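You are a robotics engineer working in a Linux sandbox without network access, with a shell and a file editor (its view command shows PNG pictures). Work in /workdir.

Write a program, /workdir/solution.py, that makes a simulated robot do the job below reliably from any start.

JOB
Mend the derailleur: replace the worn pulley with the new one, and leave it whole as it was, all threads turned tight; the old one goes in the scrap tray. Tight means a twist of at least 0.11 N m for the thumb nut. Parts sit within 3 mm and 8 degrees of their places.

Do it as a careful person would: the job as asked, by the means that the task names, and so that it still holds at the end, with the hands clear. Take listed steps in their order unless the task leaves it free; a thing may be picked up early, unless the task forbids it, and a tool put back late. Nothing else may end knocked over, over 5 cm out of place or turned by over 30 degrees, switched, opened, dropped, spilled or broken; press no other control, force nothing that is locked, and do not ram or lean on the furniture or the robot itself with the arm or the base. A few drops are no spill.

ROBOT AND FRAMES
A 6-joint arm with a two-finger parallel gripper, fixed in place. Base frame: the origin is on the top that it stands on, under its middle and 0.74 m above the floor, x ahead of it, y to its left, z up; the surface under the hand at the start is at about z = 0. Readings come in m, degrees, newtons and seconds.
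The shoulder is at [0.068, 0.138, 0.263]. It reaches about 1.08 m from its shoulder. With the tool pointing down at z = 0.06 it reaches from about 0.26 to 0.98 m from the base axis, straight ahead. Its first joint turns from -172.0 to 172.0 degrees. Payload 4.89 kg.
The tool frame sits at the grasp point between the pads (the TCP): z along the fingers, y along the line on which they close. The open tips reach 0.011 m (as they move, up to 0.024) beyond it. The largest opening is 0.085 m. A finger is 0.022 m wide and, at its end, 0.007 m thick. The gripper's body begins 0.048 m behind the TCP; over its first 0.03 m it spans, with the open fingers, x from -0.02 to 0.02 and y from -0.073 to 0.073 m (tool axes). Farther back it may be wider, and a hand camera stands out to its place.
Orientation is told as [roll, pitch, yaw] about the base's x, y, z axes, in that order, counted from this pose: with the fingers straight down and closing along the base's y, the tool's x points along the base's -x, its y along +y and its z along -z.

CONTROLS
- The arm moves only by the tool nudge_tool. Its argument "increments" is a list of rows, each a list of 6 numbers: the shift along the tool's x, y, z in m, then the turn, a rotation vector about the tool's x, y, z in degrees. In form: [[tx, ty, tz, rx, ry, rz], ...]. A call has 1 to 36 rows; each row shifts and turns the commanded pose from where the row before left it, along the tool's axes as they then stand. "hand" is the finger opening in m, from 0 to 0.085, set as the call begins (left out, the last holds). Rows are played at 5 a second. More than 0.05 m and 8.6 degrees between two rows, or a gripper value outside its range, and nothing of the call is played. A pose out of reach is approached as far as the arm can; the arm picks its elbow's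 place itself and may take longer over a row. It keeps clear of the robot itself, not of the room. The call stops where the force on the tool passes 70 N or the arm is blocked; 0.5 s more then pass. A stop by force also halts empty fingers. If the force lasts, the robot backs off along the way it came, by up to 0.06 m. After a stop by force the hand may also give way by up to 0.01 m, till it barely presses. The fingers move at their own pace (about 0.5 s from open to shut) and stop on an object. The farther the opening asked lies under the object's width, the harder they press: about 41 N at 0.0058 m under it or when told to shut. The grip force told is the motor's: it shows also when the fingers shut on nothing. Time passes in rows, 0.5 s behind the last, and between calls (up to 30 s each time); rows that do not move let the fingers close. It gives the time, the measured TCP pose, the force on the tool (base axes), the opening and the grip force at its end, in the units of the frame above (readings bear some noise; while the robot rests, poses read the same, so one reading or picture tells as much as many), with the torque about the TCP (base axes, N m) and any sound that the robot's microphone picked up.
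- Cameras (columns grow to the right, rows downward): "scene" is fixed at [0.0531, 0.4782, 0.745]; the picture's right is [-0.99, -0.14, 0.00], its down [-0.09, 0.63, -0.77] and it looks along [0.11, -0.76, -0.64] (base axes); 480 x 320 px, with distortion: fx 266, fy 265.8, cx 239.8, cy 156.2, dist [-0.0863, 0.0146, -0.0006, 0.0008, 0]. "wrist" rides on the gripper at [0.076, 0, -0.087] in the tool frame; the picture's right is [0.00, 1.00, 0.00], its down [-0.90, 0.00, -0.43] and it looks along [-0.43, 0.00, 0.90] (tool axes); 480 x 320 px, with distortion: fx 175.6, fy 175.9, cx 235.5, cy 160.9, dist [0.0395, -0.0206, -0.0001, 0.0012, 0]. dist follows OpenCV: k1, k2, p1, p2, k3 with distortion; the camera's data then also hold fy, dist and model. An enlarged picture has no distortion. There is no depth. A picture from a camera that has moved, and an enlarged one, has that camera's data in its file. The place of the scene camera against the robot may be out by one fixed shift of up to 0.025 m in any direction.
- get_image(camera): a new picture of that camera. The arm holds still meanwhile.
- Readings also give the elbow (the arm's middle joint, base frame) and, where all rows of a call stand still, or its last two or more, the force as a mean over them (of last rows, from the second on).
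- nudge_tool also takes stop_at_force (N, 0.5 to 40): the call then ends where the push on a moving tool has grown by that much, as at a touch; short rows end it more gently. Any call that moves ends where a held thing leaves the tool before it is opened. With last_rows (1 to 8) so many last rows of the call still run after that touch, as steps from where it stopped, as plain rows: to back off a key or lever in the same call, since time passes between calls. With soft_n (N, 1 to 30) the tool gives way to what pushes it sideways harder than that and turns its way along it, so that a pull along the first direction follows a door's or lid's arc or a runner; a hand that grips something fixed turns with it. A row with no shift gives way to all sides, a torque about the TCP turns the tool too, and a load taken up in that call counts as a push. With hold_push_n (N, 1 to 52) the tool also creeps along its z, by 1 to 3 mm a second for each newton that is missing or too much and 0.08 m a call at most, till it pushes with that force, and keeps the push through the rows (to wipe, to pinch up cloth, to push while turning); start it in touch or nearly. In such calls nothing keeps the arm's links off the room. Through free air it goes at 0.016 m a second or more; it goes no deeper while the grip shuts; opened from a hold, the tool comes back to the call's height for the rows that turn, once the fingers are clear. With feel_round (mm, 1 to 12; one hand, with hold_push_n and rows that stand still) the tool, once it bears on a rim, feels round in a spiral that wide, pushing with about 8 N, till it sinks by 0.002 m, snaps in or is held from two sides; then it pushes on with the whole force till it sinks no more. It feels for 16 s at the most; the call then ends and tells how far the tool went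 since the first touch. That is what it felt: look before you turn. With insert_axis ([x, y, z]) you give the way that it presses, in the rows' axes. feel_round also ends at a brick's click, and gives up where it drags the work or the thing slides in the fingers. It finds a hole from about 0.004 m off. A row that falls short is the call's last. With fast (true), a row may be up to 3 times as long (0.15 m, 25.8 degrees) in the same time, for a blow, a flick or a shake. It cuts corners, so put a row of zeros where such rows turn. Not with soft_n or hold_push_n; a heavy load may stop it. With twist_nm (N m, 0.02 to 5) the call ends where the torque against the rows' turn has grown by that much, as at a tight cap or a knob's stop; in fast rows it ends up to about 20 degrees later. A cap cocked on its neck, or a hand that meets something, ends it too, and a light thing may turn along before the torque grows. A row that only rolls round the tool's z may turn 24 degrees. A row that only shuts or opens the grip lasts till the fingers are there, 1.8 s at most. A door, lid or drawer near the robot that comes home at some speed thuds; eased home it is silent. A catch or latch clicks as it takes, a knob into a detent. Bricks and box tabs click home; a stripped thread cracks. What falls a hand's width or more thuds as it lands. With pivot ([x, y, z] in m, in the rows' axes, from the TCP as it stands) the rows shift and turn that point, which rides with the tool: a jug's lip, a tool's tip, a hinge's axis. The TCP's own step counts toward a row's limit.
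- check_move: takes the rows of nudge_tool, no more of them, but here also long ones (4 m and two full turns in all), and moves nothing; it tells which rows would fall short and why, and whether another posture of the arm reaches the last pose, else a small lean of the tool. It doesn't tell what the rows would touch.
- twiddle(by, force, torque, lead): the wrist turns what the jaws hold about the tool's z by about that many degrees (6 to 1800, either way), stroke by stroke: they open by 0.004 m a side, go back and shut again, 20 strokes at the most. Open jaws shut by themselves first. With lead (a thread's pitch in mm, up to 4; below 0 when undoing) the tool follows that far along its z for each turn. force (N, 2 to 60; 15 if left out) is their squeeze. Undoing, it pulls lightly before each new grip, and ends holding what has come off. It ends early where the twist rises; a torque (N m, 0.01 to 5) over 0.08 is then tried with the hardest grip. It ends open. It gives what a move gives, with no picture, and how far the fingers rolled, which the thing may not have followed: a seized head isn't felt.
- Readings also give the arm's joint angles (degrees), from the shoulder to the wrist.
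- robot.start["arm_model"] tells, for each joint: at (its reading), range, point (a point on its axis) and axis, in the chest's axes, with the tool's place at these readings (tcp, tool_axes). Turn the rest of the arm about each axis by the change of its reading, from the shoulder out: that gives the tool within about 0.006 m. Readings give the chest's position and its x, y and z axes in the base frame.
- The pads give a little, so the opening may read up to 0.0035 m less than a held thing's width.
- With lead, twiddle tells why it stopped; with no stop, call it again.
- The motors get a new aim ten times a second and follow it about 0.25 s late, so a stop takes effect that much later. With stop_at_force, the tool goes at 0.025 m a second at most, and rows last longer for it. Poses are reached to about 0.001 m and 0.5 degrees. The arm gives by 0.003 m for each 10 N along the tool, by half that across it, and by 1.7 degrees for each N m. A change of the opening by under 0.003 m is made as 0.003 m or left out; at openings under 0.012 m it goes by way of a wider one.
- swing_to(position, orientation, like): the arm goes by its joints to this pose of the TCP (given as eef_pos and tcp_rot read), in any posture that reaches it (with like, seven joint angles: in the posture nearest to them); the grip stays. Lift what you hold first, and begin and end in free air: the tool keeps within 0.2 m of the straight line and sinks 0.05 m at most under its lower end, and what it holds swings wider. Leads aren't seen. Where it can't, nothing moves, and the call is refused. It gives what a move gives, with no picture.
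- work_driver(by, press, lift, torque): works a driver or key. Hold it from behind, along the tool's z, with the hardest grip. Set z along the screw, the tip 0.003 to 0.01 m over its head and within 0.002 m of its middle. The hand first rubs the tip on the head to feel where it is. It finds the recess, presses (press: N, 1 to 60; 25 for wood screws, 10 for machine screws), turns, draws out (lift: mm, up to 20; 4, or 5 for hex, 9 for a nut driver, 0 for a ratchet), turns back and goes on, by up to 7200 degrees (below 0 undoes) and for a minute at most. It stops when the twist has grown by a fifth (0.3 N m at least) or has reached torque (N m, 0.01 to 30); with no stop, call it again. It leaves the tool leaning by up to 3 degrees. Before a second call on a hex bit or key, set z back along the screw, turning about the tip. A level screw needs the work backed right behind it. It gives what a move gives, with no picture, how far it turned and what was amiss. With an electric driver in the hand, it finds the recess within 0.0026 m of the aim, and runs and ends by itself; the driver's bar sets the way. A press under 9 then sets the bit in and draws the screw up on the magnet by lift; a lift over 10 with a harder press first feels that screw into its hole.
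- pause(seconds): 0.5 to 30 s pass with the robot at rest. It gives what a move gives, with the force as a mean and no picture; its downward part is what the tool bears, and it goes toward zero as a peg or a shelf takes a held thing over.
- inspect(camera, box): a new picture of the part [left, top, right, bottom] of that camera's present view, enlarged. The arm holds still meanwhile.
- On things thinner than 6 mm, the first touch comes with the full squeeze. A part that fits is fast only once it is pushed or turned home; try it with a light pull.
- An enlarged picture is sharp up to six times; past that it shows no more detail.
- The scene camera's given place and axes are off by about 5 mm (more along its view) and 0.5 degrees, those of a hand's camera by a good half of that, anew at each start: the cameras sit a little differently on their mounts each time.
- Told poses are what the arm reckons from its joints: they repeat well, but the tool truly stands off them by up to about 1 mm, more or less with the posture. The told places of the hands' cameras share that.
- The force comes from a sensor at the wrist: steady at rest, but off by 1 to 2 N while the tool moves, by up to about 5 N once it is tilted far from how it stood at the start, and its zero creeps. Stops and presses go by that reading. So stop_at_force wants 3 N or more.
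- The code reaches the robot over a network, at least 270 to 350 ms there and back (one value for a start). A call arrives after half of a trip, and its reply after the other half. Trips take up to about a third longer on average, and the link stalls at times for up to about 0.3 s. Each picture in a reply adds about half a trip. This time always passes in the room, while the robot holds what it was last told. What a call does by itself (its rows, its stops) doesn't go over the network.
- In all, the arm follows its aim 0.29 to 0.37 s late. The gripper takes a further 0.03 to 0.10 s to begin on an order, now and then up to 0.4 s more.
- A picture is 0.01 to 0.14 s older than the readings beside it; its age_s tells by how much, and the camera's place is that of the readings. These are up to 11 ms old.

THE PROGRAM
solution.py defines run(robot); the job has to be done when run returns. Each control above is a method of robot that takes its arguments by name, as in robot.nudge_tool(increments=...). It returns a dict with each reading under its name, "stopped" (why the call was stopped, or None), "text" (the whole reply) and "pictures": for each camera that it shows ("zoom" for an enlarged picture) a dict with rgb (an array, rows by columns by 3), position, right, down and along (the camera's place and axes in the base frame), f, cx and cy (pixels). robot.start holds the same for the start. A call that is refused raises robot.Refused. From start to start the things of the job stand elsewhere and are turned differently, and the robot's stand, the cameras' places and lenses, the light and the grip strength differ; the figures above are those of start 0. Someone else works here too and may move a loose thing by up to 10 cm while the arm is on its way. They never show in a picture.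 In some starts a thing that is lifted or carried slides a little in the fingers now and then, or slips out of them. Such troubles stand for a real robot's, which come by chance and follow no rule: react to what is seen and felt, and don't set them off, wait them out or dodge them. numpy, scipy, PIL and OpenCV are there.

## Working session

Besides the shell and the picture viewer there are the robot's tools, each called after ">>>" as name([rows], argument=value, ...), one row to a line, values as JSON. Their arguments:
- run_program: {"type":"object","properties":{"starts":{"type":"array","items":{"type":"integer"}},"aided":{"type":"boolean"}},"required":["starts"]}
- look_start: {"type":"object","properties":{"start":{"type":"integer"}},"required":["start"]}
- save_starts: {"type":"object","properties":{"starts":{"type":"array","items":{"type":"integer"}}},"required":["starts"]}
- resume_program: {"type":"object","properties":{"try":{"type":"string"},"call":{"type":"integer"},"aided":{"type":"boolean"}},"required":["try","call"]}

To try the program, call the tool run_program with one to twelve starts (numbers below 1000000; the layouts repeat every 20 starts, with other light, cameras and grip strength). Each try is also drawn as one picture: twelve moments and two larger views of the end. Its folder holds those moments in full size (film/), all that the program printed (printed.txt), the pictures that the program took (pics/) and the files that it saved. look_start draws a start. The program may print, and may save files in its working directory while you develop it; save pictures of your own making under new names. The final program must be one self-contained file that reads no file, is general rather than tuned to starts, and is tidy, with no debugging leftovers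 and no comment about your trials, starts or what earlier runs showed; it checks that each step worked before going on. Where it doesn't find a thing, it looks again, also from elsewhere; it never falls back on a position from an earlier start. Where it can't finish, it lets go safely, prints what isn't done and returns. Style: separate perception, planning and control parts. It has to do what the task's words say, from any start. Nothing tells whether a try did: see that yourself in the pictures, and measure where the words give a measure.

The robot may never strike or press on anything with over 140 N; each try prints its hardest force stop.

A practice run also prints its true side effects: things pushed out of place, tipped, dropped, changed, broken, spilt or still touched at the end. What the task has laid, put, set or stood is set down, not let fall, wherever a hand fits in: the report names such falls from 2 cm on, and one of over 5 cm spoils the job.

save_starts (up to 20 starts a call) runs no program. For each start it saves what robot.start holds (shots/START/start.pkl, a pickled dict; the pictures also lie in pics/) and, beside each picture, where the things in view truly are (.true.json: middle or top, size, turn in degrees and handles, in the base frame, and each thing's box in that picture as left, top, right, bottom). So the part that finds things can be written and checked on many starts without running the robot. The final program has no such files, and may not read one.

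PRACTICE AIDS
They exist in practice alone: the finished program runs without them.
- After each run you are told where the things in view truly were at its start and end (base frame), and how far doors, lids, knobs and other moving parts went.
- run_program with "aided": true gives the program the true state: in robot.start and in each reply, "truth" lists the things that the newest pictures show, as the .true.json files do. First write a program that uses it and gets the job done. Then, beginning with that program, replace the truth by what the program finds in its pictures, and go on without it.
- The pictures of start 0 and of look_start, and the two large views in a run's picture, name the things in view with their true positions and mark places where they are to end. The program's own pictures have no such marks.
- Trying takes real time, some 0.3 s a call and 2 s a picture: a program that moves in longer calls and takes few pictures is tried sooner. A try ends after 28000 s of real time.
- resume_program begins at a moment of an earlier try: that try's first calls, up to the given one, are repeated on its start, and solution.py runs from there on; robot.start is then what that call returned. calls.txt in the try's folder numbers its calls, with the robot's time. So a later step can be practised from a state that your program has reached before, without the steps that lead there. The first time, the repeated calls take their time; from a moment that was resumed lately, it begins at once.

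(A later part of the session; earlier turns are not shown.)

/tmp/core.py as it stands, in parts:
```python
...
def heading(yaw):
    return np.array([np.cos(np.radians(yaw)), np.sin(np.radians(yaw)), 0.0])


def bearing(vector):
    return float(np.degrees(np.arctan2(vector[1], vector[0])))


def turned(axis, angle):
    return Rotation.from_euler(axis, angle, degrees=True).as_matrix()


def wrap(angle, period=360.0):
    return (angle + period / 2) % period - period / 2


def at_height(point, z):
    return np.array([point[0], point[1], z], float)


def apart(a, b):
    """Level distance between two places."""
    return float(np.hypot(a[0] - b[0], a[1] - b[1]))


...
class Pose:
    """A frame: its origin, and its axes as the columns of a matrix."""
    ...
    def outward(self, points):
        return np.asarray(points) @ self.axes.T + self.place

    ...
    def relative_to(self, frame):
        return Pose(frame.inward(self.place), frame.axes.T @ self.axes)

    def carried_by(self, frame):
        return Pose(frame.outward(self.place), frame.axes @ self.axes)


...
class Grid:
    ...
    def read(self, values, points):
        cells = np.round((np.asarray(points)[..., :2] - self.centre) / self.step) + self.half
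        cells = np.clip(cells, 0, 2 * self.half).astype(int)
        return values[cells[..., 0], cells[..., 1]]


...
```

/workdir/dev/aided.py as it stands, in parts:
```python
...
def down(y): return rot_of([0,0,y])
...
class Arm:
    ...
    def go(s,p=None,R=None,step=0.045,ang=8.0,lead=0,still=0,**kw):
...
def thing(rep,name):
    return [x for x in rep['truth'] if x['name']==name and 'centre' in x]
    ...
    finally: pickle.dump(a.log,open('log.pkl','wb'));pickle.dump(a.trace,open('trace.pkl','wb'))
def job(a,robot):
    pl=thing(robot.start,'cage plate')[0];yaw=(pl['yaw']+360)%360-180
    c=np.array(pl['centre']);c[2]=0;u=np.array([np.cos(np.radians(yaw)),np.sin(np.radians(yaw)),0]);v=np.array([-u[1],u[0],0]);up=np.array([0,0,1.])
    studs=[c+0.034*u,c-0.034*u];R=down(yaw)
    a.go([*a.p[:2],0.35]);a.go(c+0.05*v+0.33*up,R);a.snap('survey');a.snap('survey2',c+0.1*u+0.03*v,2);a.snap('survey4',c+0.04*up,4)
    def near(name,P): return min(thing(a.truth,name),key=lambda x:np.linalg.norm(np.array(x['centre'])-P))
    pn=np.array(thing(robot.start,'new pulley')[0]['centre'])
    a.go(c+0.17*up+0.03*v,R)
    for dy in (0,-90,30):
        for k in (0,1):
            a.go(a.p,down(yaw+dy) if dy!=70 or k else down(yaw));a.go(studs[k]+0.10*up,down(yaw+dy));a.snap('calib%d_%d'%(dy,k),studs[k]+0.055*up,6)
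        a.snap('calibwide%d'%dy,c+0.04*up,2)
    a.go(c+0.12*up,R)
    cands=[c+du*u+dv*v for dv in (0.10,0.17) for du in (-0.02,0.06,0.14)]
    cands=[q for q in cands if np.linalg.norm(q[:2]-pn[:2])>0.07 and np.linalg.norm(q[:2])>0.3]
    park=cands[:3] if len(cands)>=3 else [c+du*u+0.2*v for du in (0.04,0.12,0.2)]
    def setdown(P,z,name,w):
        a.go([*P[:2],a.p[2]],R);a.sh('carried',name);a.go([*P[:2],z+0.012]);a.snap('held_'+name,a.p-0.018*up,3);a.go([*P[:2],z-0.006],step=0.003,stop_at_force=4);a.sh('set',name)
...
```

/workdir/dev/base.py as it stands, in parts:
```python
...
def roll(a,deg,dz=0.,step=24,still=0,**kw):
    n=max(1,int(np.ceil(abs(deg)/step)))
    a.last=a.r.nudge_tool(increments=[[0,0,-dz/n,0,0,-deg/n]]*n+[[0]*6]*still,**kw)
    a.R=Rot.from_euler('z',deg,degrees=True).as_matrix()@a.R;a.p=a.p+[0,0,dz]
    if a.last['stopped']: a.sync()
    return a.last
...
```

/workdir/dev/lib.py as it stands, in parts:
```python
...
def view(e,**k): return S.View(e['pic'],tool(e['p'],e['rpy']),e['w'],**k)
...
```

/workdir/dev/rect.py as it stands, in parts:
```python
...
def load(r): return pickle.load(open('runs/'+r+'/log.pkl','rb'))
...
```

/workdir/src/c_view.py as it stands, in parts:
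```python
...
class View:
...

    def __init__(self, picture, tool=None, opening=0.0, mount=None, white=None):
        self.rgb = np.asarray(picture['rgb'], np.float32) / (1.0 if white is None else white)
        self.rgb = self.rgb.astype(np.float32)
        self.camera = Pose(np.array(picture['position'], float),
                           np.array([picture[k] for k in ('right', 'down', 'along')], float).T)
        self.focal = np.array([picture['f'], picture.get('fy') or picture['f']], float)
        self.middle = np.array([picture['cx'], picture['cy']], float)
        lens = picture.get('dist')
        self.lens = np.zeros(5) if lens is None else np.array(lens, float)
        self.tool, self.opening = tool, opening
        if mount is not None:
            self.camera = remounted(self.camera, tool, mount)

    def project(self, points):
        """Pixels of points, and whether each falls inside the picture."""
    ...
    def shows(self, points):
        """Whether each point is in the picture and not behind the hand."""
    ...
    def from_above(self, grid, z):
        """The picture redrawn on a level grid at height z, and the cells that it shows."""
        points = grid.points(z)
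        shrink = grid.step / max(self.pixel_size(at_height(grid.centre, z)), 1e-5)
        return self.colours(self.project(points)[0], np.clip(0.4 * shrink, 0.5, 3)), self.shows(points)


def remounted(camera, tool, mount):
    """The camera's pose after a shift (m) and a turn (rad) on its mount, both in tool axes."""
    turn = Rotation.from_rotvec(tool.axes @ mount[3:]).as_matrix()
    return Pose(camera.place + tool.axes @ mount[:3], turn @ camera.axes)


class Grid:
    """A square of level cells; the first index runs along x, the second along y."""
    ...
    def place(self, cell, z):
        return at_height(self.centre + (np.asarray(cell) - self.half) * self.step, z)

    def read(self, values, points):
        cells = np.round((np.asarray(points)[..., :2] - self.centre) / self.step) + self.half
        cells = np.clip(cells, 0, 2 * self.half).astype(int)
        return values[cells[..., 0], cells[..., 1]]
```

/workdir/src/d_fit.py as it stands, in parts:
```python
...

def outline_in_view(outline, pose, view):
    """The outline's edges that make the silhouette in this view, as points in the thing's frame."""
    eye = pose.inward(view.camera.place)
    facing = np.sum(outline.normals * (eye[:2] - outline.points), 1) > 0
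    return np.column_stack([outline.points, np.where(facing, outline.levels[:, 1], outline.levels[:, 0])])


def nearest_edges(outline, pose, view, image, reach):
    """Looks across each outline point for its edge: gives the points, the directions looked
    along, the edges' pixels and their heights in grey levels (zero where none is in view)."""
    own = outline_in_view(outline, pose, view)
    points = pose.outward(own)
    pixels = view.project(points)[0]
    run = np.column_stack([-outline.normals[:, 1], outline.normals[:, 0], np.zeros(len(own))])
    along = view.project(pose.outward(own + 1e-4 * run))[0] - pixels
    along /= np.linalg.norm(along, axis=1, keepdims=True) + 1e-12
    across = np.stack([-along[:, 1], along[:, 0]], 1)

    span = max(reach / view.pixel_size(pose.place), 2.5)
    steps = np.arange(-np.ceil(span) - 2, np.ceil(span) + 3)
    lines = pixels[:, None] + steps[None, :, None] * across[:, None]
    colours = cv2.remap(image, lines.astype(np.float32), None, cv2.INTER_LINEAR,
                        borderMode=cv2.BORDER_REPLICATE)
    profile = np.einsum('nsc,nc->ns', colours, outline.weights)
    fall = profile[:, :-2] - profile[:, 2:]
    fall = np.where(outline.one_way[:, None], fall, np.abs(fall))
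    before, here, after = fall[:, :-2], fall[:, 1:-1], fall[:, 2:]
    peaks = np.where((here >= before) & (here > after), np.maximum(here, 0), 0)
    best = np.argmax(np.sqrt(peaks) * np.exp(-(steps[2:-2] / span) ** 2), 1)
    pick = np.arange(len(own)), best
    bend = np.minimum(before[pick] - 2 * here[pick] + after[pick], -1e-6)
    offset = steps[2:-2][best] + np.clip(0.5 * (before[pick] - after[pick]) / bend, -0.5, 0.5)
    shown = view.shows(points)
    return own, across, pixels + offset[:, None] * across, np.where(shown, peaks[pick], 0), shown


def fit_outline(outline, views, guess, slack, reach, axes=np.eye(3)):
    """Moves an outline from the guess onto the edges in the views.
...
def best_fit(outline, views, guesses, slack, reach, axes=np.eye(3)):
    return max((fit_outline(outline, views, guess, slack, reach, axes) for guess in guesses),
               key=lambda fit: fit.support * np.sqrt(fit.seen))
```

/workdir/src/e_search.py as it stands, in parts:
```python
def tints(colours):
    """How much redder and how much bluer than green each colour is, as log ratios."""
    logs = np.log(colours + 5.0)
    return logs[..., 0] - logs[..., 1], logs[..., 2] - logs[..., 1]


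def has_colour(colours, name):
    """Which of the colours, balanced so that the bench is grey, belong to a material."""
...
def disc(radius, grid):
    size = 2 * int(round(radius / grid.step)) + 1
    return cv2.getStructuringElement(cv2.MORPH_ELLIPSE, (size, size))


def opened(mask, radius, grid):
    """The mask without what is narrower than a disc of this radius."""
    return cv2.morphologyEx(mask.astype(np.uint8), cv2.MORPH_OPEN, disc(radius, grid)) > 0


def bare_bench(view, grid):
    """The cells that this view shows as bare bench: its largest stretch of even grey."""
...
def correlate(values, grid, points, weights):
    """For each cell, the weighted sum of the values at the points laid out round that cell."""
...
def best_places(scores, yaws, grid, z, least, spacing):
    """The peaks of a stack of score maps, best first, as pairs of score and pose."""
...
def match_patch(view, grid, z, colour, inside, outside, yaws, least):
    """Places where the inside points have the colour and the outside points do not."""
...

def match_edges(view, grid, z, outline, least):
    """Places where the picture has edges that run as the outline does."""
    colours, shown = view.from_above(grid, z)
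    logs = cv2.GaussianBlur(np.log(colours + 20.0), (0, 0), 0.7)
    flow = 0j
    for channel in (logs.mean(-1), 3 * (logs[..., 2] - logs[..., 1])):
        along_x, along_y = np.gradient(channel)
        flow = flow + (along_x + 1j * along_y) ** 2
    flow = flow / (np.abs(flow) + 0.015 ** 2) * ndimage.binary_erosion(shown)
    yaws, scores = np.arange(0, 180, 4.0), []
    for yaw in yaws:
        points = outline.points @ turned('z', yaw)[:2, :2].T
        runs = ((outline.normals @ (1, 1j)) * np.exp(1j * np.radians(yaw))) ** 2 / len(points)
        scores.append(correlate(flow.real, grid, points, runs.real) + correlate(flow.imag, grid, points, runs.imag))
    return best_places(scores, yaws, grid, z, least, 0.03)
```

View /workdir/pics/m1.png

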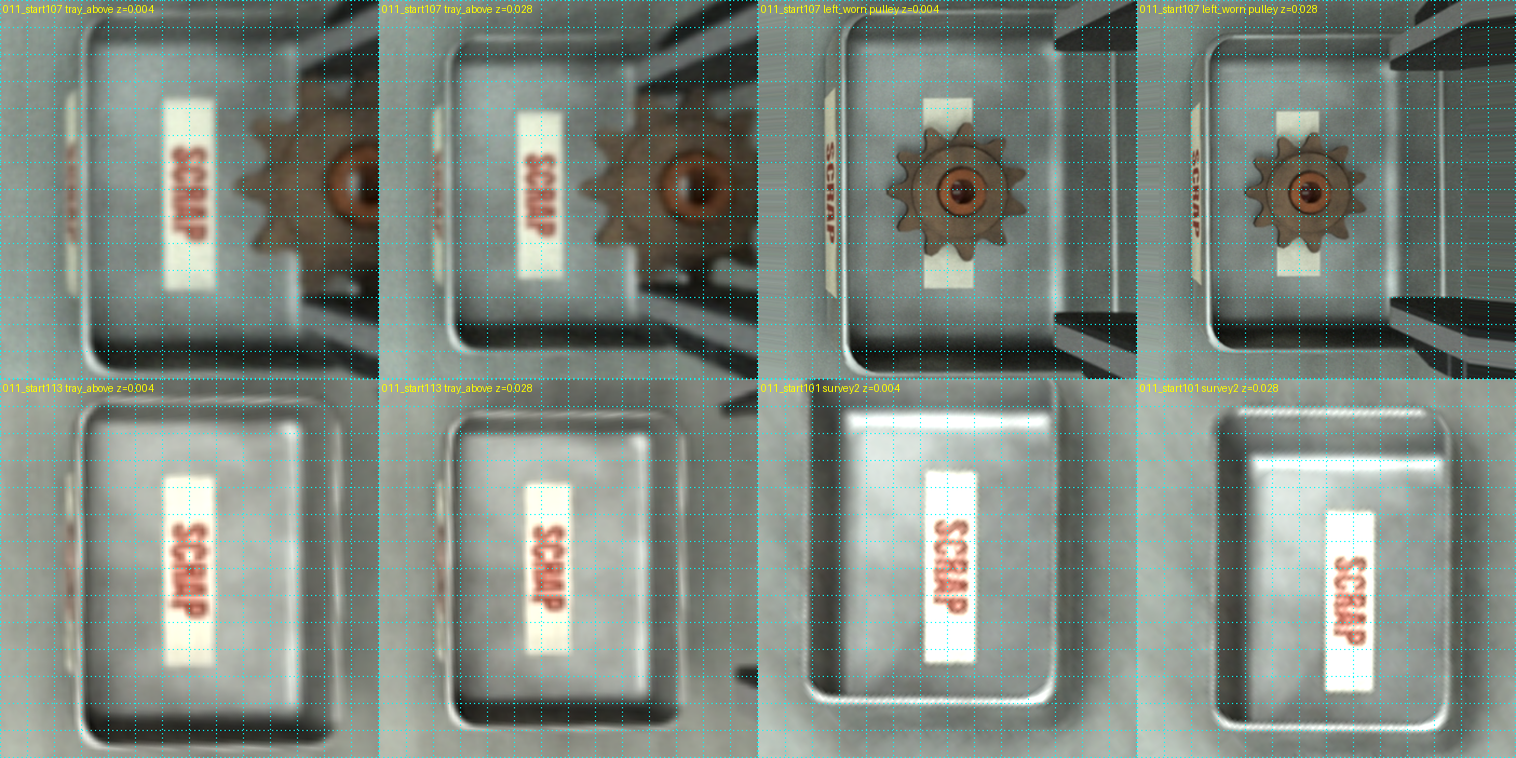

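```bash
cd /workdir && cp solution.py dev/aided_copy.py && python - <<'EOF'
s=open('dev/aided.py').read()
s=s[:s.index('def job(')]+'''
def job(a,robot):
    pl=thing(robot.start,'cage plate')[0];yaw=(pl['yaw']+360)%360-180
    c=np.array(pl['centre']);c[2]=0;u=np.array([np.cos(np.radians(yaw)),np.sin(np.radians(yaw)),0]);up=np.array([0,0,1.])
    studs=[c+0.034*u,c-0.034*u];R=down(yaw)
    a.go([*a.p[:2],0.35]);a.go(c+0.33*up,R);a.go(studs[1]+0.10*up,R)
    print(yaw,a.last['joint angles'],a.last["joints allow a turn about the tool's z of"])
    for rows in ([[0,0,0.027,0,0,0],[0,0,0,0,0,36],[0,0,0,0,0,-72]],[[0,0,0.027,0,0,0],[0,0,0,0,0,10]],[[0,0,0,0,0,170],[0,0,0,0,0,40]]):
        r=robot.check_move(increments=rows);print({k:v for k,v in r.items() if k not in('truth',) and k not in a.last},r['text'][:200] if len(r)>8 else r)
'''
open('solution.py','w').write(s)
EOF
```

```text
(no output)
```

>>> run_program(starts=[13], aided=true)

```text
start 13: the program ran to its end; ended at 7 s after 6 calls; force stops 0; side effects: none; picture: runs/012_start13/film.png
truly, at the start (base frame, m): upper pulley middle [0.139, -0.266, 0.038], turned 135.0 degrees; new pulley middle [0.26, -0.335, 0.005], turned 119.0 degrees; cage plate middle [0.163, -0.29, 0.049], turned 135.0 degrees; thumb nut middle [0.187, -0.314, 0.052], turned 135.0 degrees; thumb nut middle [0.139, -0.266, 0.052], turned 135.0 degrees; worn pulley middle [0.187, -0.314, 0.038], turned 135.0 degrees; scrap tray top [0.389, -0.488, 0.004], turned 135.0 degrees; scrap tray middle [0.389, -0.488, 0.014], turned 135.0 degrees; leaflet middle [0.002, -0.421, 0.133], turned 134.0 degrees
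truly, at the end (base frame, m): upper pulley middle [0.139, -0.266, 0.038], turned 135.0 degrees; new pulley middle [0.26, -0.335, 0.005], turned 119.0 degrees; cage plate middle [0.163, -0.29, 0.049], turned 135.0 degrees; thumb nut middle [0.187, -0.314, 0.052], turned 135.0 degrees; thumb nut middle [0.139, -0.266, 0.052], turned 135.0 degrees; worn pulley middle [0.187, -0.314, 0.038], turned 135.0 degrees; scrap tray top [0.389, -0.488, 0.004], turned 135.0 degrees; leaflet middle [0.002, -0.421, 0.133], turned 134.0 degrees; scrap tray middle [0.389, -0.488, 0.014], turned 135.0 degrees
022, 0.012], 'yaw': 135.0, 'tilt': 0, 'foot_top_z': [0.046, 0.058]}, {'name': 'thumb nut', 'centre': [0.139, -0.266, 0.052], 'size': [0.022, 0.022, 0.012], 'yaw': 135.0, 'tilt': 0, 'foot_top_z': [0.046, 0.058]}, {'name': 'worn pulley', 'centre': [0.187, -0.314, 0.038], 'size': [0.049, 0.048, 0.01], 'yaw': 135.0, 'tilt': 0, 'foot_top_z': [0.033, 0.043]}, {'name': 'scrap tray', 'top': [0.389, -0.488, 0.004], 'size': [0.11, 0.08], 'yaw': 135.0}, {'name': 'leaflet', 'centre': [0.002, -0.421, 0.133], 'size': [0.42, 0.193, 0.265], 'yaw': 134.0, 'tilt': 0, 'foot_top_z': [0.0, 0.265]}, {'name': 'scrap tray', 'centre': [0.389, -0.488, 0.014], 'size': [0.12, 0.09, 0.028], 'yaw': 135.0, 'tilt': 0, 'foot_top_z': [0.0, 0.028]}], 'pictures': {}}
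{'would fall short': "row 1, 2 (row 1: the arm would meet the robot's body; short by 0.0 m and 71.0 degrees; another posture of the arm reaches the last pose)"} {'stopped': None, 'text': "would fall short: row 1, 2 (row 1: the arm would meet the robot's body; short by 0.0 m and 71.0 degrees; another posture of the arm reaches the last pose)", 'would fall short': "row 1, 2 (row 1: the arm would meet the robot's body; short by 0.0 m and 71.0 degrees; another posture of the arm reaches the last pose)", 'truth': [{'name': 'upper pulley', 'centre': [0.139, -0.266, 0.038], 'size': [0.049, 0.048, 0.01], 'yaw': 135.0, 'tilt': 0, 'foot_top_z': [0.033, 0.043]}, {'name': 'new pulley', 'centre': [0.26, -0.335, 0.005], 'size': [0.049, 0.048, 0.01], 'yaw': 119.0, 'tilt': 0, 'foot_top_z': [0.0, 0.01]}, {'name': 'cage plate', 'centre': [0.163, -0.29, 0.049], 'size': [0.092, 0.024, 0.012], 'yaw': 135.0, 'tilt': 0, 'foot_top_z': [0.043, 0.055]}, {'name': 'thumb nut', 'centre': [0.187, -0.314, 0.052], 'size': [0.022, 0.022, 0.012], 'yaw': 135.0, 'tilt': 0, 'foot_top_z': [0.046, 0.058]}, {'name': 'thumb nut', 'centre': [0.139, -0.266, 0.052], 'size': [0.022, 0.022, 0.012], 'yaw': 135.0, 'tilt': 0, 'foot_top_z': [0.046, 0.058]}, {'name': 'worn pulley', 'centre': [0.187, -0.314, 0.038], 'size': [0.049, 0.048, 0.01], 'yaw': 135.0, 'tilt': 0, 'foot_top_z': [0.033, 0.043]}, {'name': 'scrap tray', 'top': [0.389, -0.488, 0.004], 'size': [0.11, 0.08], 'yaw': 135.0}, {'name': 'leaflet', 'centre': [0.002, -0.421, 0.133], 'size': [0.42, 0.193, 0.265], 'yaw': 134.0, 'tilt': 0, 'foot_top_z': [0.0, 0.265]}, {'name': 'scrap tray', 'centre': [0.389, -0.488, 0.014], 'size': [0.12, 0.09, 0.028], 'yaw': 135.0, 'tilt': 0, 'foot_top_z': [0.0, 0.028]}], 'pictures': {}}
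```

```bash
cd /workdir && sed "s/, 'truth.*//" runs/012_start13/printed.txt | cut -c1-420; python - <<'EOF'
import pickle
T=pickle.load(open('/workdir/runs/011_start113/trace.pkl','rb'))
for i,t in enumerate(T):
    k=[x for x in t if 'reach' in x]
    if k: print(i,t['eef_pos'],t['tcp_rot'],t['joint angles'],t[k[0]][:200]);n=globals().get('n',0)+1
    if globals().get('n',0)>2: break
import glob
txt=set()
for f in glob.glob('/workdir/runs/011_*/trace.pkl'):
    for t in pickle.load(open(f,'rb')):
        txt.add(t['stopped']);txt|={'KEY '+k for k in t}
print(txt)
EOF
```

```text
-45.0 [-102.1, -6.2, 0.0, 157.2, 150.9, 90.2, -57.2] [90.0, -20.0]
{'would fall short': "row 3 (row 3: the arm would meet the robot's body; short by 0.0 m and 18.0 degrees; no clear posture reaches the last pose from here)"} {'stopped': None, 'text': "would fall short: row 3 (row 3: the arm would meet the robot's body; short by 0.0 m and 18.0 degrees; no clear posture reaches the last pose from here)", 'would fall short': "row 3 (row 3: the arm would meet the robot's body; short by 
{'every row is in reach': ''} {'stopped': None, 'text': 'every row is in reach', 'every row is in reach': ''
{'would fall short': "row 1, 2 (row 1: the arm would meet the robot's body; short by 0.0 m and 71.0 degrees; another posture of the arm reaches the last pose)"} {'stopped': None, 'text': "would fall short: row 1, 2 (row 1: the arm would meet the robot's body; short by 0.0 m and 71.0 degrees; another posture of the arm reaches the last pose)", 'would fall short': "row 1, 2 (row 1: the arm would meet the robot's body; 
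11 [0.1384, -0.2658, 0.1005] [0.2, 0.1, -21.0] [-102.4, -6.3, 0.0, 157.2, 150.7, 90.1, -81.3] row 15 (row 15: the arm would meet the robot's body; short by 0.0 m and 6.0 degrees)
77 [0.2148, -0.2176, 0.0952] [0.0, 0.0, -41.7] [-84.7, -6.7, 0.0, 159.3, 152.6, 90.0, -43.0] row 4 (row 4: the arm would meet the robot's body; short by 0.014 m and 3.0 degrees)
78 [0.2147, -0.2179, 0.094] [0.1, 0.0, -41.6] [-84.8, -6.3, 0.0, 159.3, 152.9, 89.9, -43.1] row 1 (row 1: the arm would meet the robot's body; short by 0.027 m and 0.0 degrees)
{'KEY eef_pos', 'KEY elbow', 'KEY stopped in row 13', "stopped in row 7: the force on the tool changed by as much as was asked; the commanded pose now lies on the row's line, as far along as the tool got", "KEY joints allow a turn about the tool's z of", "stopped in row 4: the force on the tool changed by as much as was asked; the commanded pose now lies on the row's line, as far along as the tool got", 'KEY tcp_rot', "stopped in row 6: the force on the tool changed by as much as was asked; the commanded pose now lies on the row's line, as far along as the tool got", "stopped in row 5: the force on the tool changed by as much as was asked; the commanded pose now lies on the row's line, as far along as the tool got", 'KEY stopped', None, 'KEY stopped in row 9', 'KEY out of reach, approached as far as the arm can', "stopped in row 8: the force on the tool changed by as much as was asked; the commanded pose now lies on the row's line, as far along as the tool got", 'KEY truth', "stopped in row 3: the force on the tool changed by as much as was asked; the commanded pose now lies on the row's line, as far along as the tool got", 'KEY chest axes', 'KEY stopped in row 7', 'KEY gripper_force', 'KEY wrist_force', "stopped in row 9: the force on the tool changed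 by as much as was asked; the commanded pose now lies on the row's line, as far along as the tool got", 'KEY stopped in row 5', 'KEY stopped in row 4', 'stopped in row 4: the held thing left the tool; the commanded pose is now the measured one', 'KEY stopped in row 3', 'KEY chest position', 'KEY width', 'KEY wrist_torque', 'KEY stopped in row 6', 'KEY stopped in row 8', 'KEY mean force', "stopped in row 14: the force on the tool changed by as much as was asked; the commanded pose now lies on the row's line, as far along as the tool got", 'KEY stopped in row 14', 'KEY joint angles', 'KEY text', 'stopped in row 5: the held thing left the tool; the commanded pose is now the measured one', "stopped in row 13: the force on the tool changed by as much as was asked; the commanded pose now lies on the row's line, as far along as the tool got", "stopped in row 19: the force on the tool changed by as much as was asked; the commanded pose now lies on the row's line, as far along as the tool got", 'KEY time_s', "stopped in row 18: the force on the tool changed by as much as was asked; the commanded pose now lies on the row's line, as far along as the tool got", 'KEY stopped in row 18', 'KEY stopped in row 19'}
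```

```bash
cd /workdir && cat > src/b_things.py <<'EOF'
# ======================================================================================
# What the things measure
# ======================================================================================

# The hand, in the tool frame.
TOOL_DOWN = np.diag([-1.0, 1.0, -1.0])
WIDEST = 0.085
CAMERA_BOX = ((0.05, -0.025, -0.11), (0.102, 0.025, -0.068))


def finger_reach(opening):
    """How far the fingertips reach beyond the TCP; they swing forward as they close."""
    return np.sqrt(0.0575 ** 2 - (opening / 2 - 0.0055) ** 2) - 0.033


def hand_boxes(opening):
    """Boxes in the tool frame that enclose palm, links and fingers."""
    tip, pad = finger_reach(opening), opening / 2
    side = [(0.0115, pad - 0.0002, pad + 0.0075, tip - 0.04, tip),
            (0.008, pad + 0.004, pad + 0.016, tip - 0.04, tip - 0.011)]
    for share in np.linspace(0, 1, 5):
        z = np.interp(share, (0, 1), (tip - 0.045, -0.075))
        side.append((0.016 + 0.004 * share, np.interp(share, (0, 1), (pad + 0.001, 0.007)),
                     np.interp(share, (0, 1), (pad + 0.02, 0.06)), z - 0.008, z + 0.006))
    boxes = [((-0.035, -0.04, -0.14), (0.035, 0.04, -0.07))]
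    for x, inner, outer, back, front in side:
        boxes += [((-x, inner, back), (x, outer, front)), ((-x, -outer, back), (x, -inner, front))]
    return np.array(boxes)


# The derailleur on its stand, in a frame under the middle of the cage with x along the cage.
STUDS = np.array([(0.034, 0.0, 0.0), (-0.034, 0.0, 0.0)])
STUD_TOP = 0.056
PULLEY_SEAT, PLATE_SEAT, NUT_SEAT = 0.038, 0.049, 0.052     # heights of the parts' middles
THREAD_START = 0.057                                        # the same of a nut that is just free
THREAD_PITCH = 0.0008
STAND_MIDDLE, STAND_SIZE, STAND_TOP = np.array([-0.016, -0.021, 0.0]), (0.186, 0.104), 0.005
DERAILLEUR_BARS = (                                         # two ends, radius and height
    ((-0.034, 0.0), (0.034, 0.0), 0.016, 0.033),
    ((0.003, -0.057), (-0.075, -0.045), 0.015, 0.053),
    ((-0.075, -0.045), (-0.034, 0.0), 0.012, 0.036),
    ((0.034, 0.0), (0.034, 0.0), 0.004, STUD_TOP),
    ((-0.034, 0.0), (-0.034, 0.0), 0.004, STUD_TOP))
TRAY_SIZE, TRAY_FLOOR, TRAY_RIM = (0.117, 0.087), 0.004, 0.028

# Colour weights under which an edge shows as a fall from the thing to what lies beside it.
BRASS = np.array([0.4, 0.6, -1.0])
RED = np.array([1.0, -0.6, -0.4])
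RUST = np.array([1.6, -0.8, -0.8])
STEEL = np.array([-0.3, 0.3, 1.0])
PAPER = np.array([0.8, 0.5, -0.3])


@dataclass
class Outline:
    """Points along a thing's upright walls, in its own frame."""
    points: np.ndarray      # x, y
    normals: np.ndarray     # x, y, out of the material
    levels: np.ndarray      # z of the wall's upper and lower edge
    weights: np.ndarray     # colour weights
    one_way: np.ndarray     # whether the colour always falls outward
    solid: np.ndarray       # whether the wall counts to the thing, or only its nearer edge shows

    @staticmethod
    def along(loop, levels, weights, one_way=True, solid=False, hole=False):
        """From a closed counter-clockwise loop."""
        run = np.roll(loop, -1, 0) - np.roll(loop, 1, 0)
        normals = np.stack([run[:, 1], -run[:, 0]], 1) / np.linalg.norm(run, axis=1, keepdims=True)
        count = len(loop)
        return Outline(loop, -normals if hole else normals, np.tile(levels, (count, 1)),
                       np.tile(weights, (count, 1)), np.full(count, one_way), np.full(count, solid))

    def __add__(self, other):
        return Outline(*(np.concatenate(pair) for pair in zip(vars(self).values(), vars(other).values())))

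    def only(self, keep):
        return Outline(*(values[keep] for values in vars(self).values()))


def round_loop(radius, count, centre=(0.0, 0.0)):
    """A loop whose radius is a number or a function of the angle."""
    angles = (np.arange(count) + 0.5) * 360 / count
    radii = radius(angles) if callable(radius) else radius
    return np.stack([radii * np.cos(np.radians(angles)), radii * np.sin(np.radians(angles))], 1) + centre


def oblong_loop(length, width, corner, count):
    """A rectangle with rounded corners, evenly sampled."""
    arc = round_loop(corner, 80)
    loop = arc + np.sign(arc) * (length / 2 - corner, width / 2 - corner)
    loop = np.vstack([loop, loop[:1]])
    way = np.concatenate([[0], np.cumsum(np.linalg.norm(np.diff(loop, axis=0), axis=1))])
    stops = np.arange(count) * way[-1] / count
    return np.stack([np.interp(stops, way, loop[:, k]) for k in (0, 1)], 1)


def raised(loop, z):
    return np.column_stack([loop, np.full(len(loop), z)])


def nut_outline():
    """A fluted knob over a short collar."""
    flutes = round_loop(lambda angle: 0.01078 + 0.00027 * np.cos(np.radians(18 * angle)), 144)
    return (Outline.along(flutes, (0.006, -0.004), BRASS, solid=True)
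            + Outline.along(round_loop(0.00272, 24), (0.006, -0.006), BRASS, hole=True))


def pulley_outline(colour, bush_radius, bush_top, bush_colour):
    def tooth(angle):
        return np.interp(np.abs(wrap(angle, 360 / 11)), (0, 2, 4, 6, 8, 10, 16.4),
                         (0.0252, 0.02493, 0.02408, 0.02273, 0.02083, 0.01998, 0.019))
    teeth = Outline.along(round_loop(tooth, 264), (0.001, -0.001), colour, solid=True)
    return (teeth.only(np.linalg.norm(teeth.points, axis=1) > 0.0203)
            + Outline.along(round_loop(bush_radius, 40), (bush_top, -bush_top), bush_colour))


def plate_outline():
    """A flat bar with two holes; its middle lies in the rib on top of it."""
    faces = (-0.003, -0.006)
    outline = Outline.along(oblong_loop(0.0917, 0.0239, 0.01195, 140), faces, STEEL, one_way=False)
    for stud in STUDS:
        outline += Outline.along(round_loop(0.00275, 20, stud[:2]), faces, STEEL, one_way=False, hole=True)
    return outline


def tray_outline():
    """The rim, and the label on the floor."""
    return (Outline.along(oblong_loop(*TRAY_SIZE, 0.01, 110), (TRAY_RIM,) * 2, STEEL, one_way=False)
            + Outline.along(oblong_loop(0.0705, 0.019, 0.0005, 70), (TRAY_FLOOR,) * 2, PAPER))


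@dataclass(eq=False)
class Kind:
    """A sort of part. Its frame lies in its middle, with z along its bore."""
    outline: Outline
    period: float           # turn after which the outline repeats
    colour: str
    skin: np.ndarray        # level points that show that colour
    length: float
    width: float
    height: float
    grip_width: float
    grip_depth: float       # how far under the middle the fingertips go
    grip_yaws: np.ndarray   # tool yaws, against the part's, at which the pads bear evenly

    @property
    def round(self):
        return self.length == self.width

    def hull(self):
        loop = oblong_loop(self.length, self.width, self.width / 2, 36)
        return np.vstack([raised(loop * share, side * self.height / 2)
                          for side in (-1, 1) for share in (1.0, 0.6, 0.2)])


def pulley(colour, outline):
    return Kind(outline, 360 / 11, colour, round_loop(0.014, 16), 0.05, 0.05, 0.01,
                0.0485, 0.004, 90 + np.arange(22) * 180 / 11)


NUT = Kind(nut_outline(), 20.0, 'brass', round_loop(0.0065, 16), 0.022, 0.022, 0.012,
           0.0216, 0.003, np.arange(18) * 20.0)
NEW_PULLEY = pulley('red', pulley_outline(RED, 0.0085, 0.0034, -RED))
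WORN_PULLEY = pulley('rust', pulley_outline(RUST, 0.008, 0.004, RUST))
PLATE = Kind(plate_outline(), 180.0, 'steel', oblong_loop(0.08, 0.016, 0.008, 24), 0.092, 0.024, 0.012,
             0.006, 0.002, np.array([0.0, 180.0]))
TRAY = tray_outline()


@dataclass(eq=False)
class Part:
    name: str
    kind: Kind
    pose: Pose = None       # where it was last seen or left
    seat: Pose = None       # where it sits on the derailleur


EOF
python - <<'EOF'
s=open('/workdir/src/d_fit.py').read()
a=s.index('def outline_in_view');b=s.index('def nearest_edges')
s=s[:a]+'''def outline_in_view(outline, pose, view):
    """The outline's edges that show in this view, as points in the thing's frame."""
    eye = pose.inward(view.camera.place)
    near, far = outline.levels.T[::1 if eye[2] > 0 else -1]
    facing = outline.solid & (np.sum(outline.normals * (eye[:2] - outline.points), 1) > 0)
    return np.column_stack([outline.points, np.where(facing, far, near)])


'''+s[b:]
open('/workdir/src/d_fit.py','w').write(s)
s=open('/workdir/src/e_search.py').read()
a=s.index('def match_edges')
s=s[:a]+'''def edge_flow(view, grid, z):
    """The direction of the edge in each cell, as a complex number of twice its angle and up to unit size."""
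    colours, shown = view.from_above(grid, z)
    logs = cv2.GaussianBlur(np.log(colours + 20.0), (0, 0), 0.7)
    flow = 0j
    for channel in (logs.mean(-1), 3 * (logs[..., 2] - logs[..., 1])):
        along_x, along_y = np.gradient(channel)
        flow = flow + (along_x + 1j * along_y) ** 2
    return flow / (np.abs(flow) + 0.015 ** 2) * ndimage.binary_erosion(shown)


def match_edges(view, grid, z, outline, least):
    """Places where the picture has edges that run as the outline does."""
    yaws = np.arange(0, 180, 4.0)
    scores = np.zeros((len(yaws), 2 * grid.half + 1, 2 * grid.half + 1), np.float32)
    for level in np.unique(outline.levels[:, 0]):
        flow, piece = edge_flow(view, grid, z + level), outline.only(outline.levels[:, 0] == level)
        for score, yaw in zip(scores, yaws):
            points = piece.points @ turned('z', yaw)[:2, :2].T
            runs = ((piece.normals @ (1, 1j)) * np.exp(1j * np.radians(yaw))) ** 2 / len(outline.points)
            score += correlate(flow.real, grid, points, runs.real) + correlate(flow.imag, grid, points, runs.imag)
    return best_places(scores, yaws, grid, z, least, 0.03)


def colour_share(view, points, colour):
    """The share of the points in view that have this colour."""
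    shown = view.shows(points)
    matches = has_colour(view.colours(view.project(points[None])[0], 1.0)[0], colour)
    return float((matches & shown).sum() / max(shown.sum(), 1))


def derailleur_sightings(view):
    """Likely frames of the derailleur, best first: a green stand with two brass knobs on it."""
    length, width = STAND_SIZE
    inside = np.vstack([oblong_loop(length - less, width - less, 0.004, 100) for less in (0.008, 0.02)])
    outside = np.vstack([oblong_loop(length + more, width + more, 0.004, 100) for more in (0.016, 0.04)])
    patch = Grid((0, 0), 0.016, 0.002).points(NUT_SEAT).reshape(-1, 3)
    found = []
    for score, stand in match_patch(view, Grid((0, 0), 0.95, 0.005), STAND_TOP, 'green',
                                    inside, outside, np.arange(0, 180, 7.5), 0.22):
        for yaw in (stand.yaw, stand.yaw - 180):
            frame = Pose.level(at_height(stand.place, 0) - turned('z', yaw) @ STAND_MIDDLE, yaw)
            brass = [colour_share(view, frame.outward(stud) + patch, 'brass') for stud in STUDS]
            found.append((score + min(min(brass), 0.25) + min(max(brass), 0.25), frame))
    return sorted(found, key=lambda item: -item[0])


def part_sightings(kind, view, centre, half, z):
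    """Rough poses of whatever looks like such a part, taken to lie at height z."""
    grid = Grid(centre, half, max(0.001, half / 170))
    if not kind.round:
        return [pose for _, pose in match_edges(view, grid, z, kind.outline, 0.5)]
    inside = np.vstack([kind.skin * share for share in (0.8, 1.0, 1.2)])
    outside = round_loop(0.85 * kind.width, 48)
    return [pose for _, pose in match_patch(view, grid, z, kind.colour, inside, outside, [0.0], 0.35)]


def tray_sightings(view, centre, half):
    """Poses of what looks like the scrap tray, with the red word or the old pulley in its middle."""
    middle = Grid((0, 0), 0.02, 0.002).points(TRAY_FLOOR).reshape(-1, 3)
    found = []
    for _, pose in match_edges(view, Grid(centre, half, 0.002), 0.0, TRAY, 0.45):
        red, _ = tints(view.colours(view.project(pose.outward(middle)[None])[0]))
        if np.mean(red > 0.08) > 0.03:
            found.append(pose)
    return found


def see_tray(view, guess):
    fit = fit_outline(TRAY, [view], guess, (0.005, 0.005, 0.001, 0.5, 0.5, 5), 0.005)
    return fit.pose if fit.support > 0.45 and fit.seen > 0.25 else None


def phases(kind, pose):
    """The pose, turned by steps so that teeth or flutes fall near their places in one of them."""
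    count = int(kind.period // 8) if kind.round else 1
    return [Pose(pose.place, pose.axes @ turned('z', kind.period * k / count)) for k in range(count)]


def looks_like(kind, fit, view, support):
    face = kind.outline.levels[0, 0 if fit.pose.inward(view.camera.place)[2] > 0 else 1]
    return (fit.support > support and fit.seen > 0.4
            and colour_share(view, fit.pose.outward(raised(kind.skin, face)), kind.colour) > 0.6)


def see_part(kind, view, guess, reach=0.003):
    """The pose of a part that lies about as guessed, or None."""
    fit = best_fit(kind.outline, [view], phases(kind, guess), (0.004, 0.004, 0.006, 6, 6, 8), reach)
    return fit.pose if looks_like(kind, fit, view, 0.7) else None


def see_fallen_part(kind, view, rough):
    """The pose of a part on the line of sight through a rough pose, at any height and tilt, or None."""
    sight = (view.camera.place - rough.place) / (view.camera.place[2] - rough.place[2])
    tilts = [np.eye(3)] + [Rotation.from_rotvec(tilt * heading(yaw), degrees=True).as_matrix()
                           for tilt in ((25, 55, 90, 125) if kind is NUT else (20, 40))
                           for yaw in range(0, 360, 45)]
    if kind is NUT:
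        tilts.append(turned('x', 180))
    guesses = [Pose(rough.place + sight * (z - rough.place[2]), tilt @ rough.axes)
               for z in (0.008, 0.03, 0.052) for tilt in tilts]
    fits = [fit_outline(kind.outline, [view], guess, (0.006, 0.006, 0.012, 15, 15, 15), 0.005) for guess in guesses]
    fits.sort(key=lambda fit: -fit.support)
    guesses = [pose for fit in fits[:6] for pose in phases(kind, fit.pose)]
    fit = best_fit(kind.outline, [view], guesses, (0.004, 0.004, 0.008, 10, 10, 10), 0.002)
    return fit.pose if looks_like(kind, fit, view, 0.6) else None


def see_held_part(kind, view, hold):
    """The pose in the tool frame of a part that may have slid or swung between the pads, or None."""
    slack = (0.003, 0.001, 0.003, 2, 8, 8)
    guesses = phases(kind, hold.carried_by(view.tool))
    fit = best_fit(kind.outline, [view], guesses, slack, 0.003, view.tool.axes)
    if fit.support < 0.75:
        guesses += [pose for slide in (0.0, 0.004) for swing in (-40, -20, -8, 0, 8, 20, 40)
                    for pose in phases(kind, Pose(hold.place + (0, 0, slide),
                                                  turned('y', swing) @ hold.axes).carried_by(view.tool))]
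        fit = best_fit(kind.outline, [view], guesses, slack, 0.004, view.tool.axes)
    return fit.pose.relative_to(view.tool) if looks_like(kind, fit, view, 0.55) else None


def solve_mount(sights, frame):
    """The camera's error on its mount and the derailleur's frame, from sights of the two nuts.

    A sight holds the stud's number, the tool's pose, the camera's told pose, and where the nut
    is in the camera's own axes."""
    def misses(unknown):
        mount, moved = unknown[:6], Pose.level(at_height(unknown[6:8], 0), unknown[8])
        errors = [remounted(camera, tool, mount).inward(moved.outward(STUDS[stud] + NUT_SEAT * UP)) - seen
                  for stud, tool, camera, seen in sights]
        return np.concatenate([np.ravel(errors) / 0.0004, mount[:3] / 0.003, mount[3:] / 0.005])

    start = np.concatenate([np.zeros(6), frame.place[:2], [frame.yaw]])
    best = least_squares(misses, start, loss='soft_l1', x_scale=[0.001] * 8 + [1.0]).x
    return best[:6], Pose.level(at_height(best[6:8], 0), best[8])


def rustiness(view, stud):
    """How much of the pulley on a stud has the colour of rust."""
    return colour_share(view, at_height(stud, 0) + raised(round_loop(0.0185, 48), PULLEY_SEAT + 0.002), 'rust')


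'''
open('/workdir/src/e_search.py','w').write(s)
EOF
cat > src/f_plan.py <<'EOF'
# ======================================================================================
# Planning
# ======================================================================================

TRAVEL_FLOOR = 0.036        # nothing travels lower than this, so that it clears any loose thing
LITTER_HEIGHT = 0.03


@dataclass
class Stance:
    """A pose of the tool: pointing down, but for a pitch that raises the camera's side."""
    place: np.ndarray
    yaw: float
    pitch: float = 0.0

    @property
    def axes(self):
        return turned('z', self.yaw) @ turned('y', self.pitch) @ TOOL_DOWN

    @property
    def pose(self):
        return Pose(self.place, self.axes)

    def at(self, z):
        return Stance(at_height(self.place, z), self.yaw, self.pitch)

    def toward(self, other, share):
        return Stance(self.place + share * (other.place - self.place),
                      self.yaw + share * (other.yaw - self.yaw), self.pitch + share * (other.pitch - self.pitch))


def wrist_yaw(yaw, place):
    """The yaw counted so that the wrist's last joint is within its one turn at this place."""
    middle = bearing(place) - np.degrees(np.arcsin(0.137 / max(np.hypot(*place[:2]), 0.2)))
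    return middle + wrap(yaw - middle)


def hand_points(opening):
    """Points on the undersides of fingers, links and camera, in the tool frame."""
    points = []
    for low, high in [*hand_boxes(opening), CAMERA_BOX]:
        xs, ys = (np.linspace(low[k], high[k], int((high[k] - low[k]) / 0.006) + 2) for k in (0, 1))
        points += [(x, y, high[2]) for x in xs for y in ys]
    return np.array(points)


class Terrain:
    """The heights of what stands on the bench."""

    def __init__(self, grid, heights):
        self.grid, self.widened = grid, {0.0: heights}

    def under(self, points, margin):
        """The greatest height within the margin of each point."""
        if margin not in self.widened:
            self.widened[margin] = cv2.dilate(self.widened[0.0], disc(margin, self.grid))
        return self.grid.read(self.widened[margin], points)

    def lowest(self, stance, body, margin):
        """The TCP's height at which the body, points in the tool frame, would touch."""
        offsets = body @ stance.axes.T
        return float(np.max(self.under(stance.place + offsets, margin) - offsets[:, 2]))

    def cruising(self, stance, body):
        """A safe height for the TCP to move about at."""
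        hang = -np.min(body @ stance.axes[2])
        return max(self.lowest(stance, body, 0.014) + 0.007, TRAVEL_FLOOR + hang)

    def room(self, stance, body):
        """The widest margin that the body keeps from everything at this stance; below zero if it touches."""
        for margin in (0.016, 0.01, 0.006, 0.004, 0.002, 0.0):
            if self.lowest(stance, body, margin) < stance.place[2] + 0.0005:
                return margin
        return -1.0

    def route(self, start, goal, body):
        """Stances along the straight way to the goal, raised over whatever stands there."""
        count = int(max(apart(start.place, goal.place) / 0.02, abs(goal.yaw - start.yaw) / 8)) + 1
        track = [start.toward(goal, k / count) for k in range(count + 1)]
        safe = ndimage.maximum_filter1d([self.cruising(stance, body) for stance in track], 3)
        return [stance.at(max(z, stance.place[2])) for stance, z in zip(track, safe)] + [goal]


class Site:
    """What is known of the bench round the derailleur."""

    def __init__(self, frame):
        self.frame = frame
        self.grid = Grid(frame.outward((0.08, 0.03, 0.0)), 0.42, 0.002)
        self.known = np.zeros(self.grid.points().shape[:2], np.uint8)
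        self.tray = None
        self.parts = []

    def stud(self, number):
        return self.frame.outward(STUDS[number])

    def on_stud(self, pose):
        return any(apart(pose.place, self.stud(number)) < 0.004 for number in (0, 1)) and pose.place[2] > 0.03

    def in_tray(self, pose):
        inside = np.abs(self.tray.inward(pose.place)[:2]) < np.array(TRAY_SIZE) / 2 - 0.015
        return bool(inside.all()) and pose.place[2] < TRAY_RIM - 0.008

    def floor_at(self, place):
        """The height of the level surface under a place: bench, stand or the tray's floor."""
        if np.all(np.abs(self.frame.inward(place) - STAND_MIDDLE)[:2] < np.array(STAND_SIZE) / 2):
            return STAND_TOP
        if self.tray is not None and np.all(np.abs(self.tray.inward(place)[:2]) < np.array(TRAY_SIZE) / 2):
            return TRAY_FLOOR
        return 0.0

    def corners(self, points):
        return np.round(self.grid.cells(points)[:, ::-1] * 16).astype(np.int32)

    def paint(self, image, points, value):
        """Raises the image to the value within the convex hull of the points."""
        layer = cv2.fillConvexPoly(np.zeros(image.shape, np.uint8), cv2.convexHull(self.corners(points)), 1, shift=4)
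        image[layer > 0] = np.maximum(image[layer > 0], value)

    def stand_loop(self, margin=0.0):
        loop = oblong_loop(*(np.array(STAND_SIZE) + 2 * margin), margin + 0.002, 120)
        return self.frame.outward(raised(loop, 0) + STAND_MIDDLE)

    def tray_loop(self, margin=0.0):
        return self.tray.outward(raised(oblong_loop(*(np.array(TRAY_SIZE) + 2 * margin), 0.01, 120), 0))

    def take_in(self, view):
        """Notes the bare bench in a view, and the known things with their shadows."""
        self.known |= bare_bench(view, self.grid)
        self.paint(self.known, self.stand_loop(0.025), 1)
        if self.tray is not None:
            self.paint(self.known, self.tray_loop(0.02), 1)
        for part in self.parts:
            if part.pose is not None:
                self.paint(self.known, part.pose.outward(part.kind.hull() * (1.5, 1.5, 1)), 1)

    def strange_heights(self):
        """Heights for what is neither bench nor a known thing. Small patches count as low litter;
        a large one may rise as steeply as the lines of sight that passed it."""
        strange = opened(self.known == 0, 0.004, self.grid)
        inward = ndimage.distance_transform_edt(opened(strange, 0.026, self.grid)) * self.grid.step
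        return np.minimum(LITTER_HEIGHT * strange + inward / 0.4, 0.29).astype(np.float32)

    def terrain(self, without=None):
        heights = self.strange_heights()
        self.paint(heights, self.stand_loop(), STAND_TOP)
        for one, other, radius, top in DERAILLEUR_BARS:
            loop = np.vstack([round_loop(radius, 24, one), round_loop(radius, 24, other)])
            self.paint(heights, self.frame.outward(raised(loop, 0)), top)
        if self.tray is not None:
            tray = np.zeros_like(heights)
            cv2.fillConvexPoly(tray, self.corners(self.tray_loop(0.002)), TRAY_RIM, shift=4)
            cv2.fillConvexPoly(tray, self.corners(self.tray_loop(-0.004)), TRAY_FLOOR, shift=4)
            heights = np.maximum(heights, tray)
        for part in self.parts:
            if part is not without and part.pose is not None:
                self.paint_part(heights, part)
        return Terrain(self.grid, heights)

    def paint_part(self, heights, part):
        hull = part.pose.outward(part.kind.hull())
        top = hull[:, 2].max()
        if part.kind is PLATE and part.pose.tilt < 10:
            self.paint(heights, part.pose.outward(raised(oblong_loop(0.036, 0.006, 0.001, 40), 0)), top)
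            top -= 0.009
        self.paint(heights, hull, top)


def parking_spots(site, part, near):
    """Free places on the bench for a part, the handiest first: beside the cage, away from the linkage."""
    terrain = site.terrain(without=part)
    wish = site.frame.outward((np.clip(site.frame.inward(near)[0], -0.04, 0.04), 0.06, 0.0))
    if site.floor_at(near) != STAND_TOP:
        wish = near
    spots = Grid(wish, 0.24, 0.012).points().reshape(-1, 3)
    reach = np.hypot(spots[:, 0], spots[:, 1])
    run = site.frame.axes[:, 0] * (part.kind.length - part.kind.width) / 2
    free = (reach > 0.35) & (reach < 0.82)
    for share in (-1, 0, 1):
        free &= terrain.under(spots + share * run, round(part.kind.width / 2 + 0.036, 3)) == 0
    spots = spots[free]
    behind = site.frame.inward(spots)[:, 1] < 0
    return spots[np.argsort(np.linalg.norm(spots - at_height(wish, 0), axis=1) + 0.15 * behind)]


def grasp_stance(part, floor, yaw):
    """The stance at which the closed fingers hold the part as deep as is right for it."""
    tips = max(part.pose.place[2] - part.kind.grip_depth, floor + 0.001)
    return Stance(at_height(part.pose.place, tips + finger_reach(part.kind.grip_width)),
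                  wrist_yaw(yaw, part.pose.place))


def grasps(site, part, wished_yaw):
    """Ways to take a part, as stances with the opening to come down with; the roomiest first."""
    terrain, kind, found = site.terrain(without=part), part.kind, []
    yaws = part.pose.yaw + kind.grip_yaws
    if kind.round and part.pose.tilt > 12:
        yaws = bearing(part.pose.axes[:, 2]) + np.array([0.0, 180.0, -15.0, 15.0, 165.0, 195.0])
    for spare in (0.013, 0.007):
        body = hand_points(kind.grip_width + spare)
        for yaw in yaws:
            stance = grasp_stance(part, site.floor_at(part.pose.place), yaw)
            room = terrain.room(stance, body)
            if room >= 0:
                merit = room + spare - 0.00004 * abs(wrap(yaw - wished_yaw))
                found.append((merit, stance, kind.grip_width + spare))
    return [(stance, opening) for _, stance, opening in sorted(found, key=lambda item: -item[0])]


def stance_for(hold, place, yaw, pitch=0.0):
    """The stance that brings the middle of a held part to a place."""
    stance = Stance(np.zeros(3), wrist_yaw(yaw, place), pitch)
    return Stance(place - stance.axes @ hold.place, stance.yaw, pitch)


def yaw_for(hold, yaw):
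    """The tool's yaw that gives a held part this yaw."""
    return yaw - hold.carried_by(Stance(np.zeros(3), 0.0).pose).yaw


def lookout(target, height, yaw):
    """A stance from which the wrist camera sees the target in front of the fingers."""
    behind = 0.076 - (height + 0.087 - target[2]) * np.tan(np.radians(12))
    return Stance(at_height(target + behind * heading(yaw), height), wrist_yaw(yaw, target))


EOF
python - <<'EOF'
s=open('/workdir/src/c_view.py').read()
a=s.index('    def read(self')
s=s[:a]+'''    def cells(self, points):
        return (np.asarray(points)[..., :2] - self.centre) / self.step + self.half

    def read(self, values, points):
        cells = np.clip(np.round(self.cells(points)), 0, 2 * self.half).astype(int)
        return values[cells[..., 0], cells[..., 1]]


'''
s=s.replace('''        self.rgb = np.asarray(picture['rgb'], np.float32) / (1.0 if white is None else white)
        self.rgb = self.rgb.astype(np.float32)
''','''        self.rgb = (np.asarray(picture['rgb']) / white).astype(np.float32)
''').replace('mount=None, white=None','mount=None, white=1.0')
open('/workdir/src/c_view.py','w').write(s)
EOF
```

```text
(no output)
```

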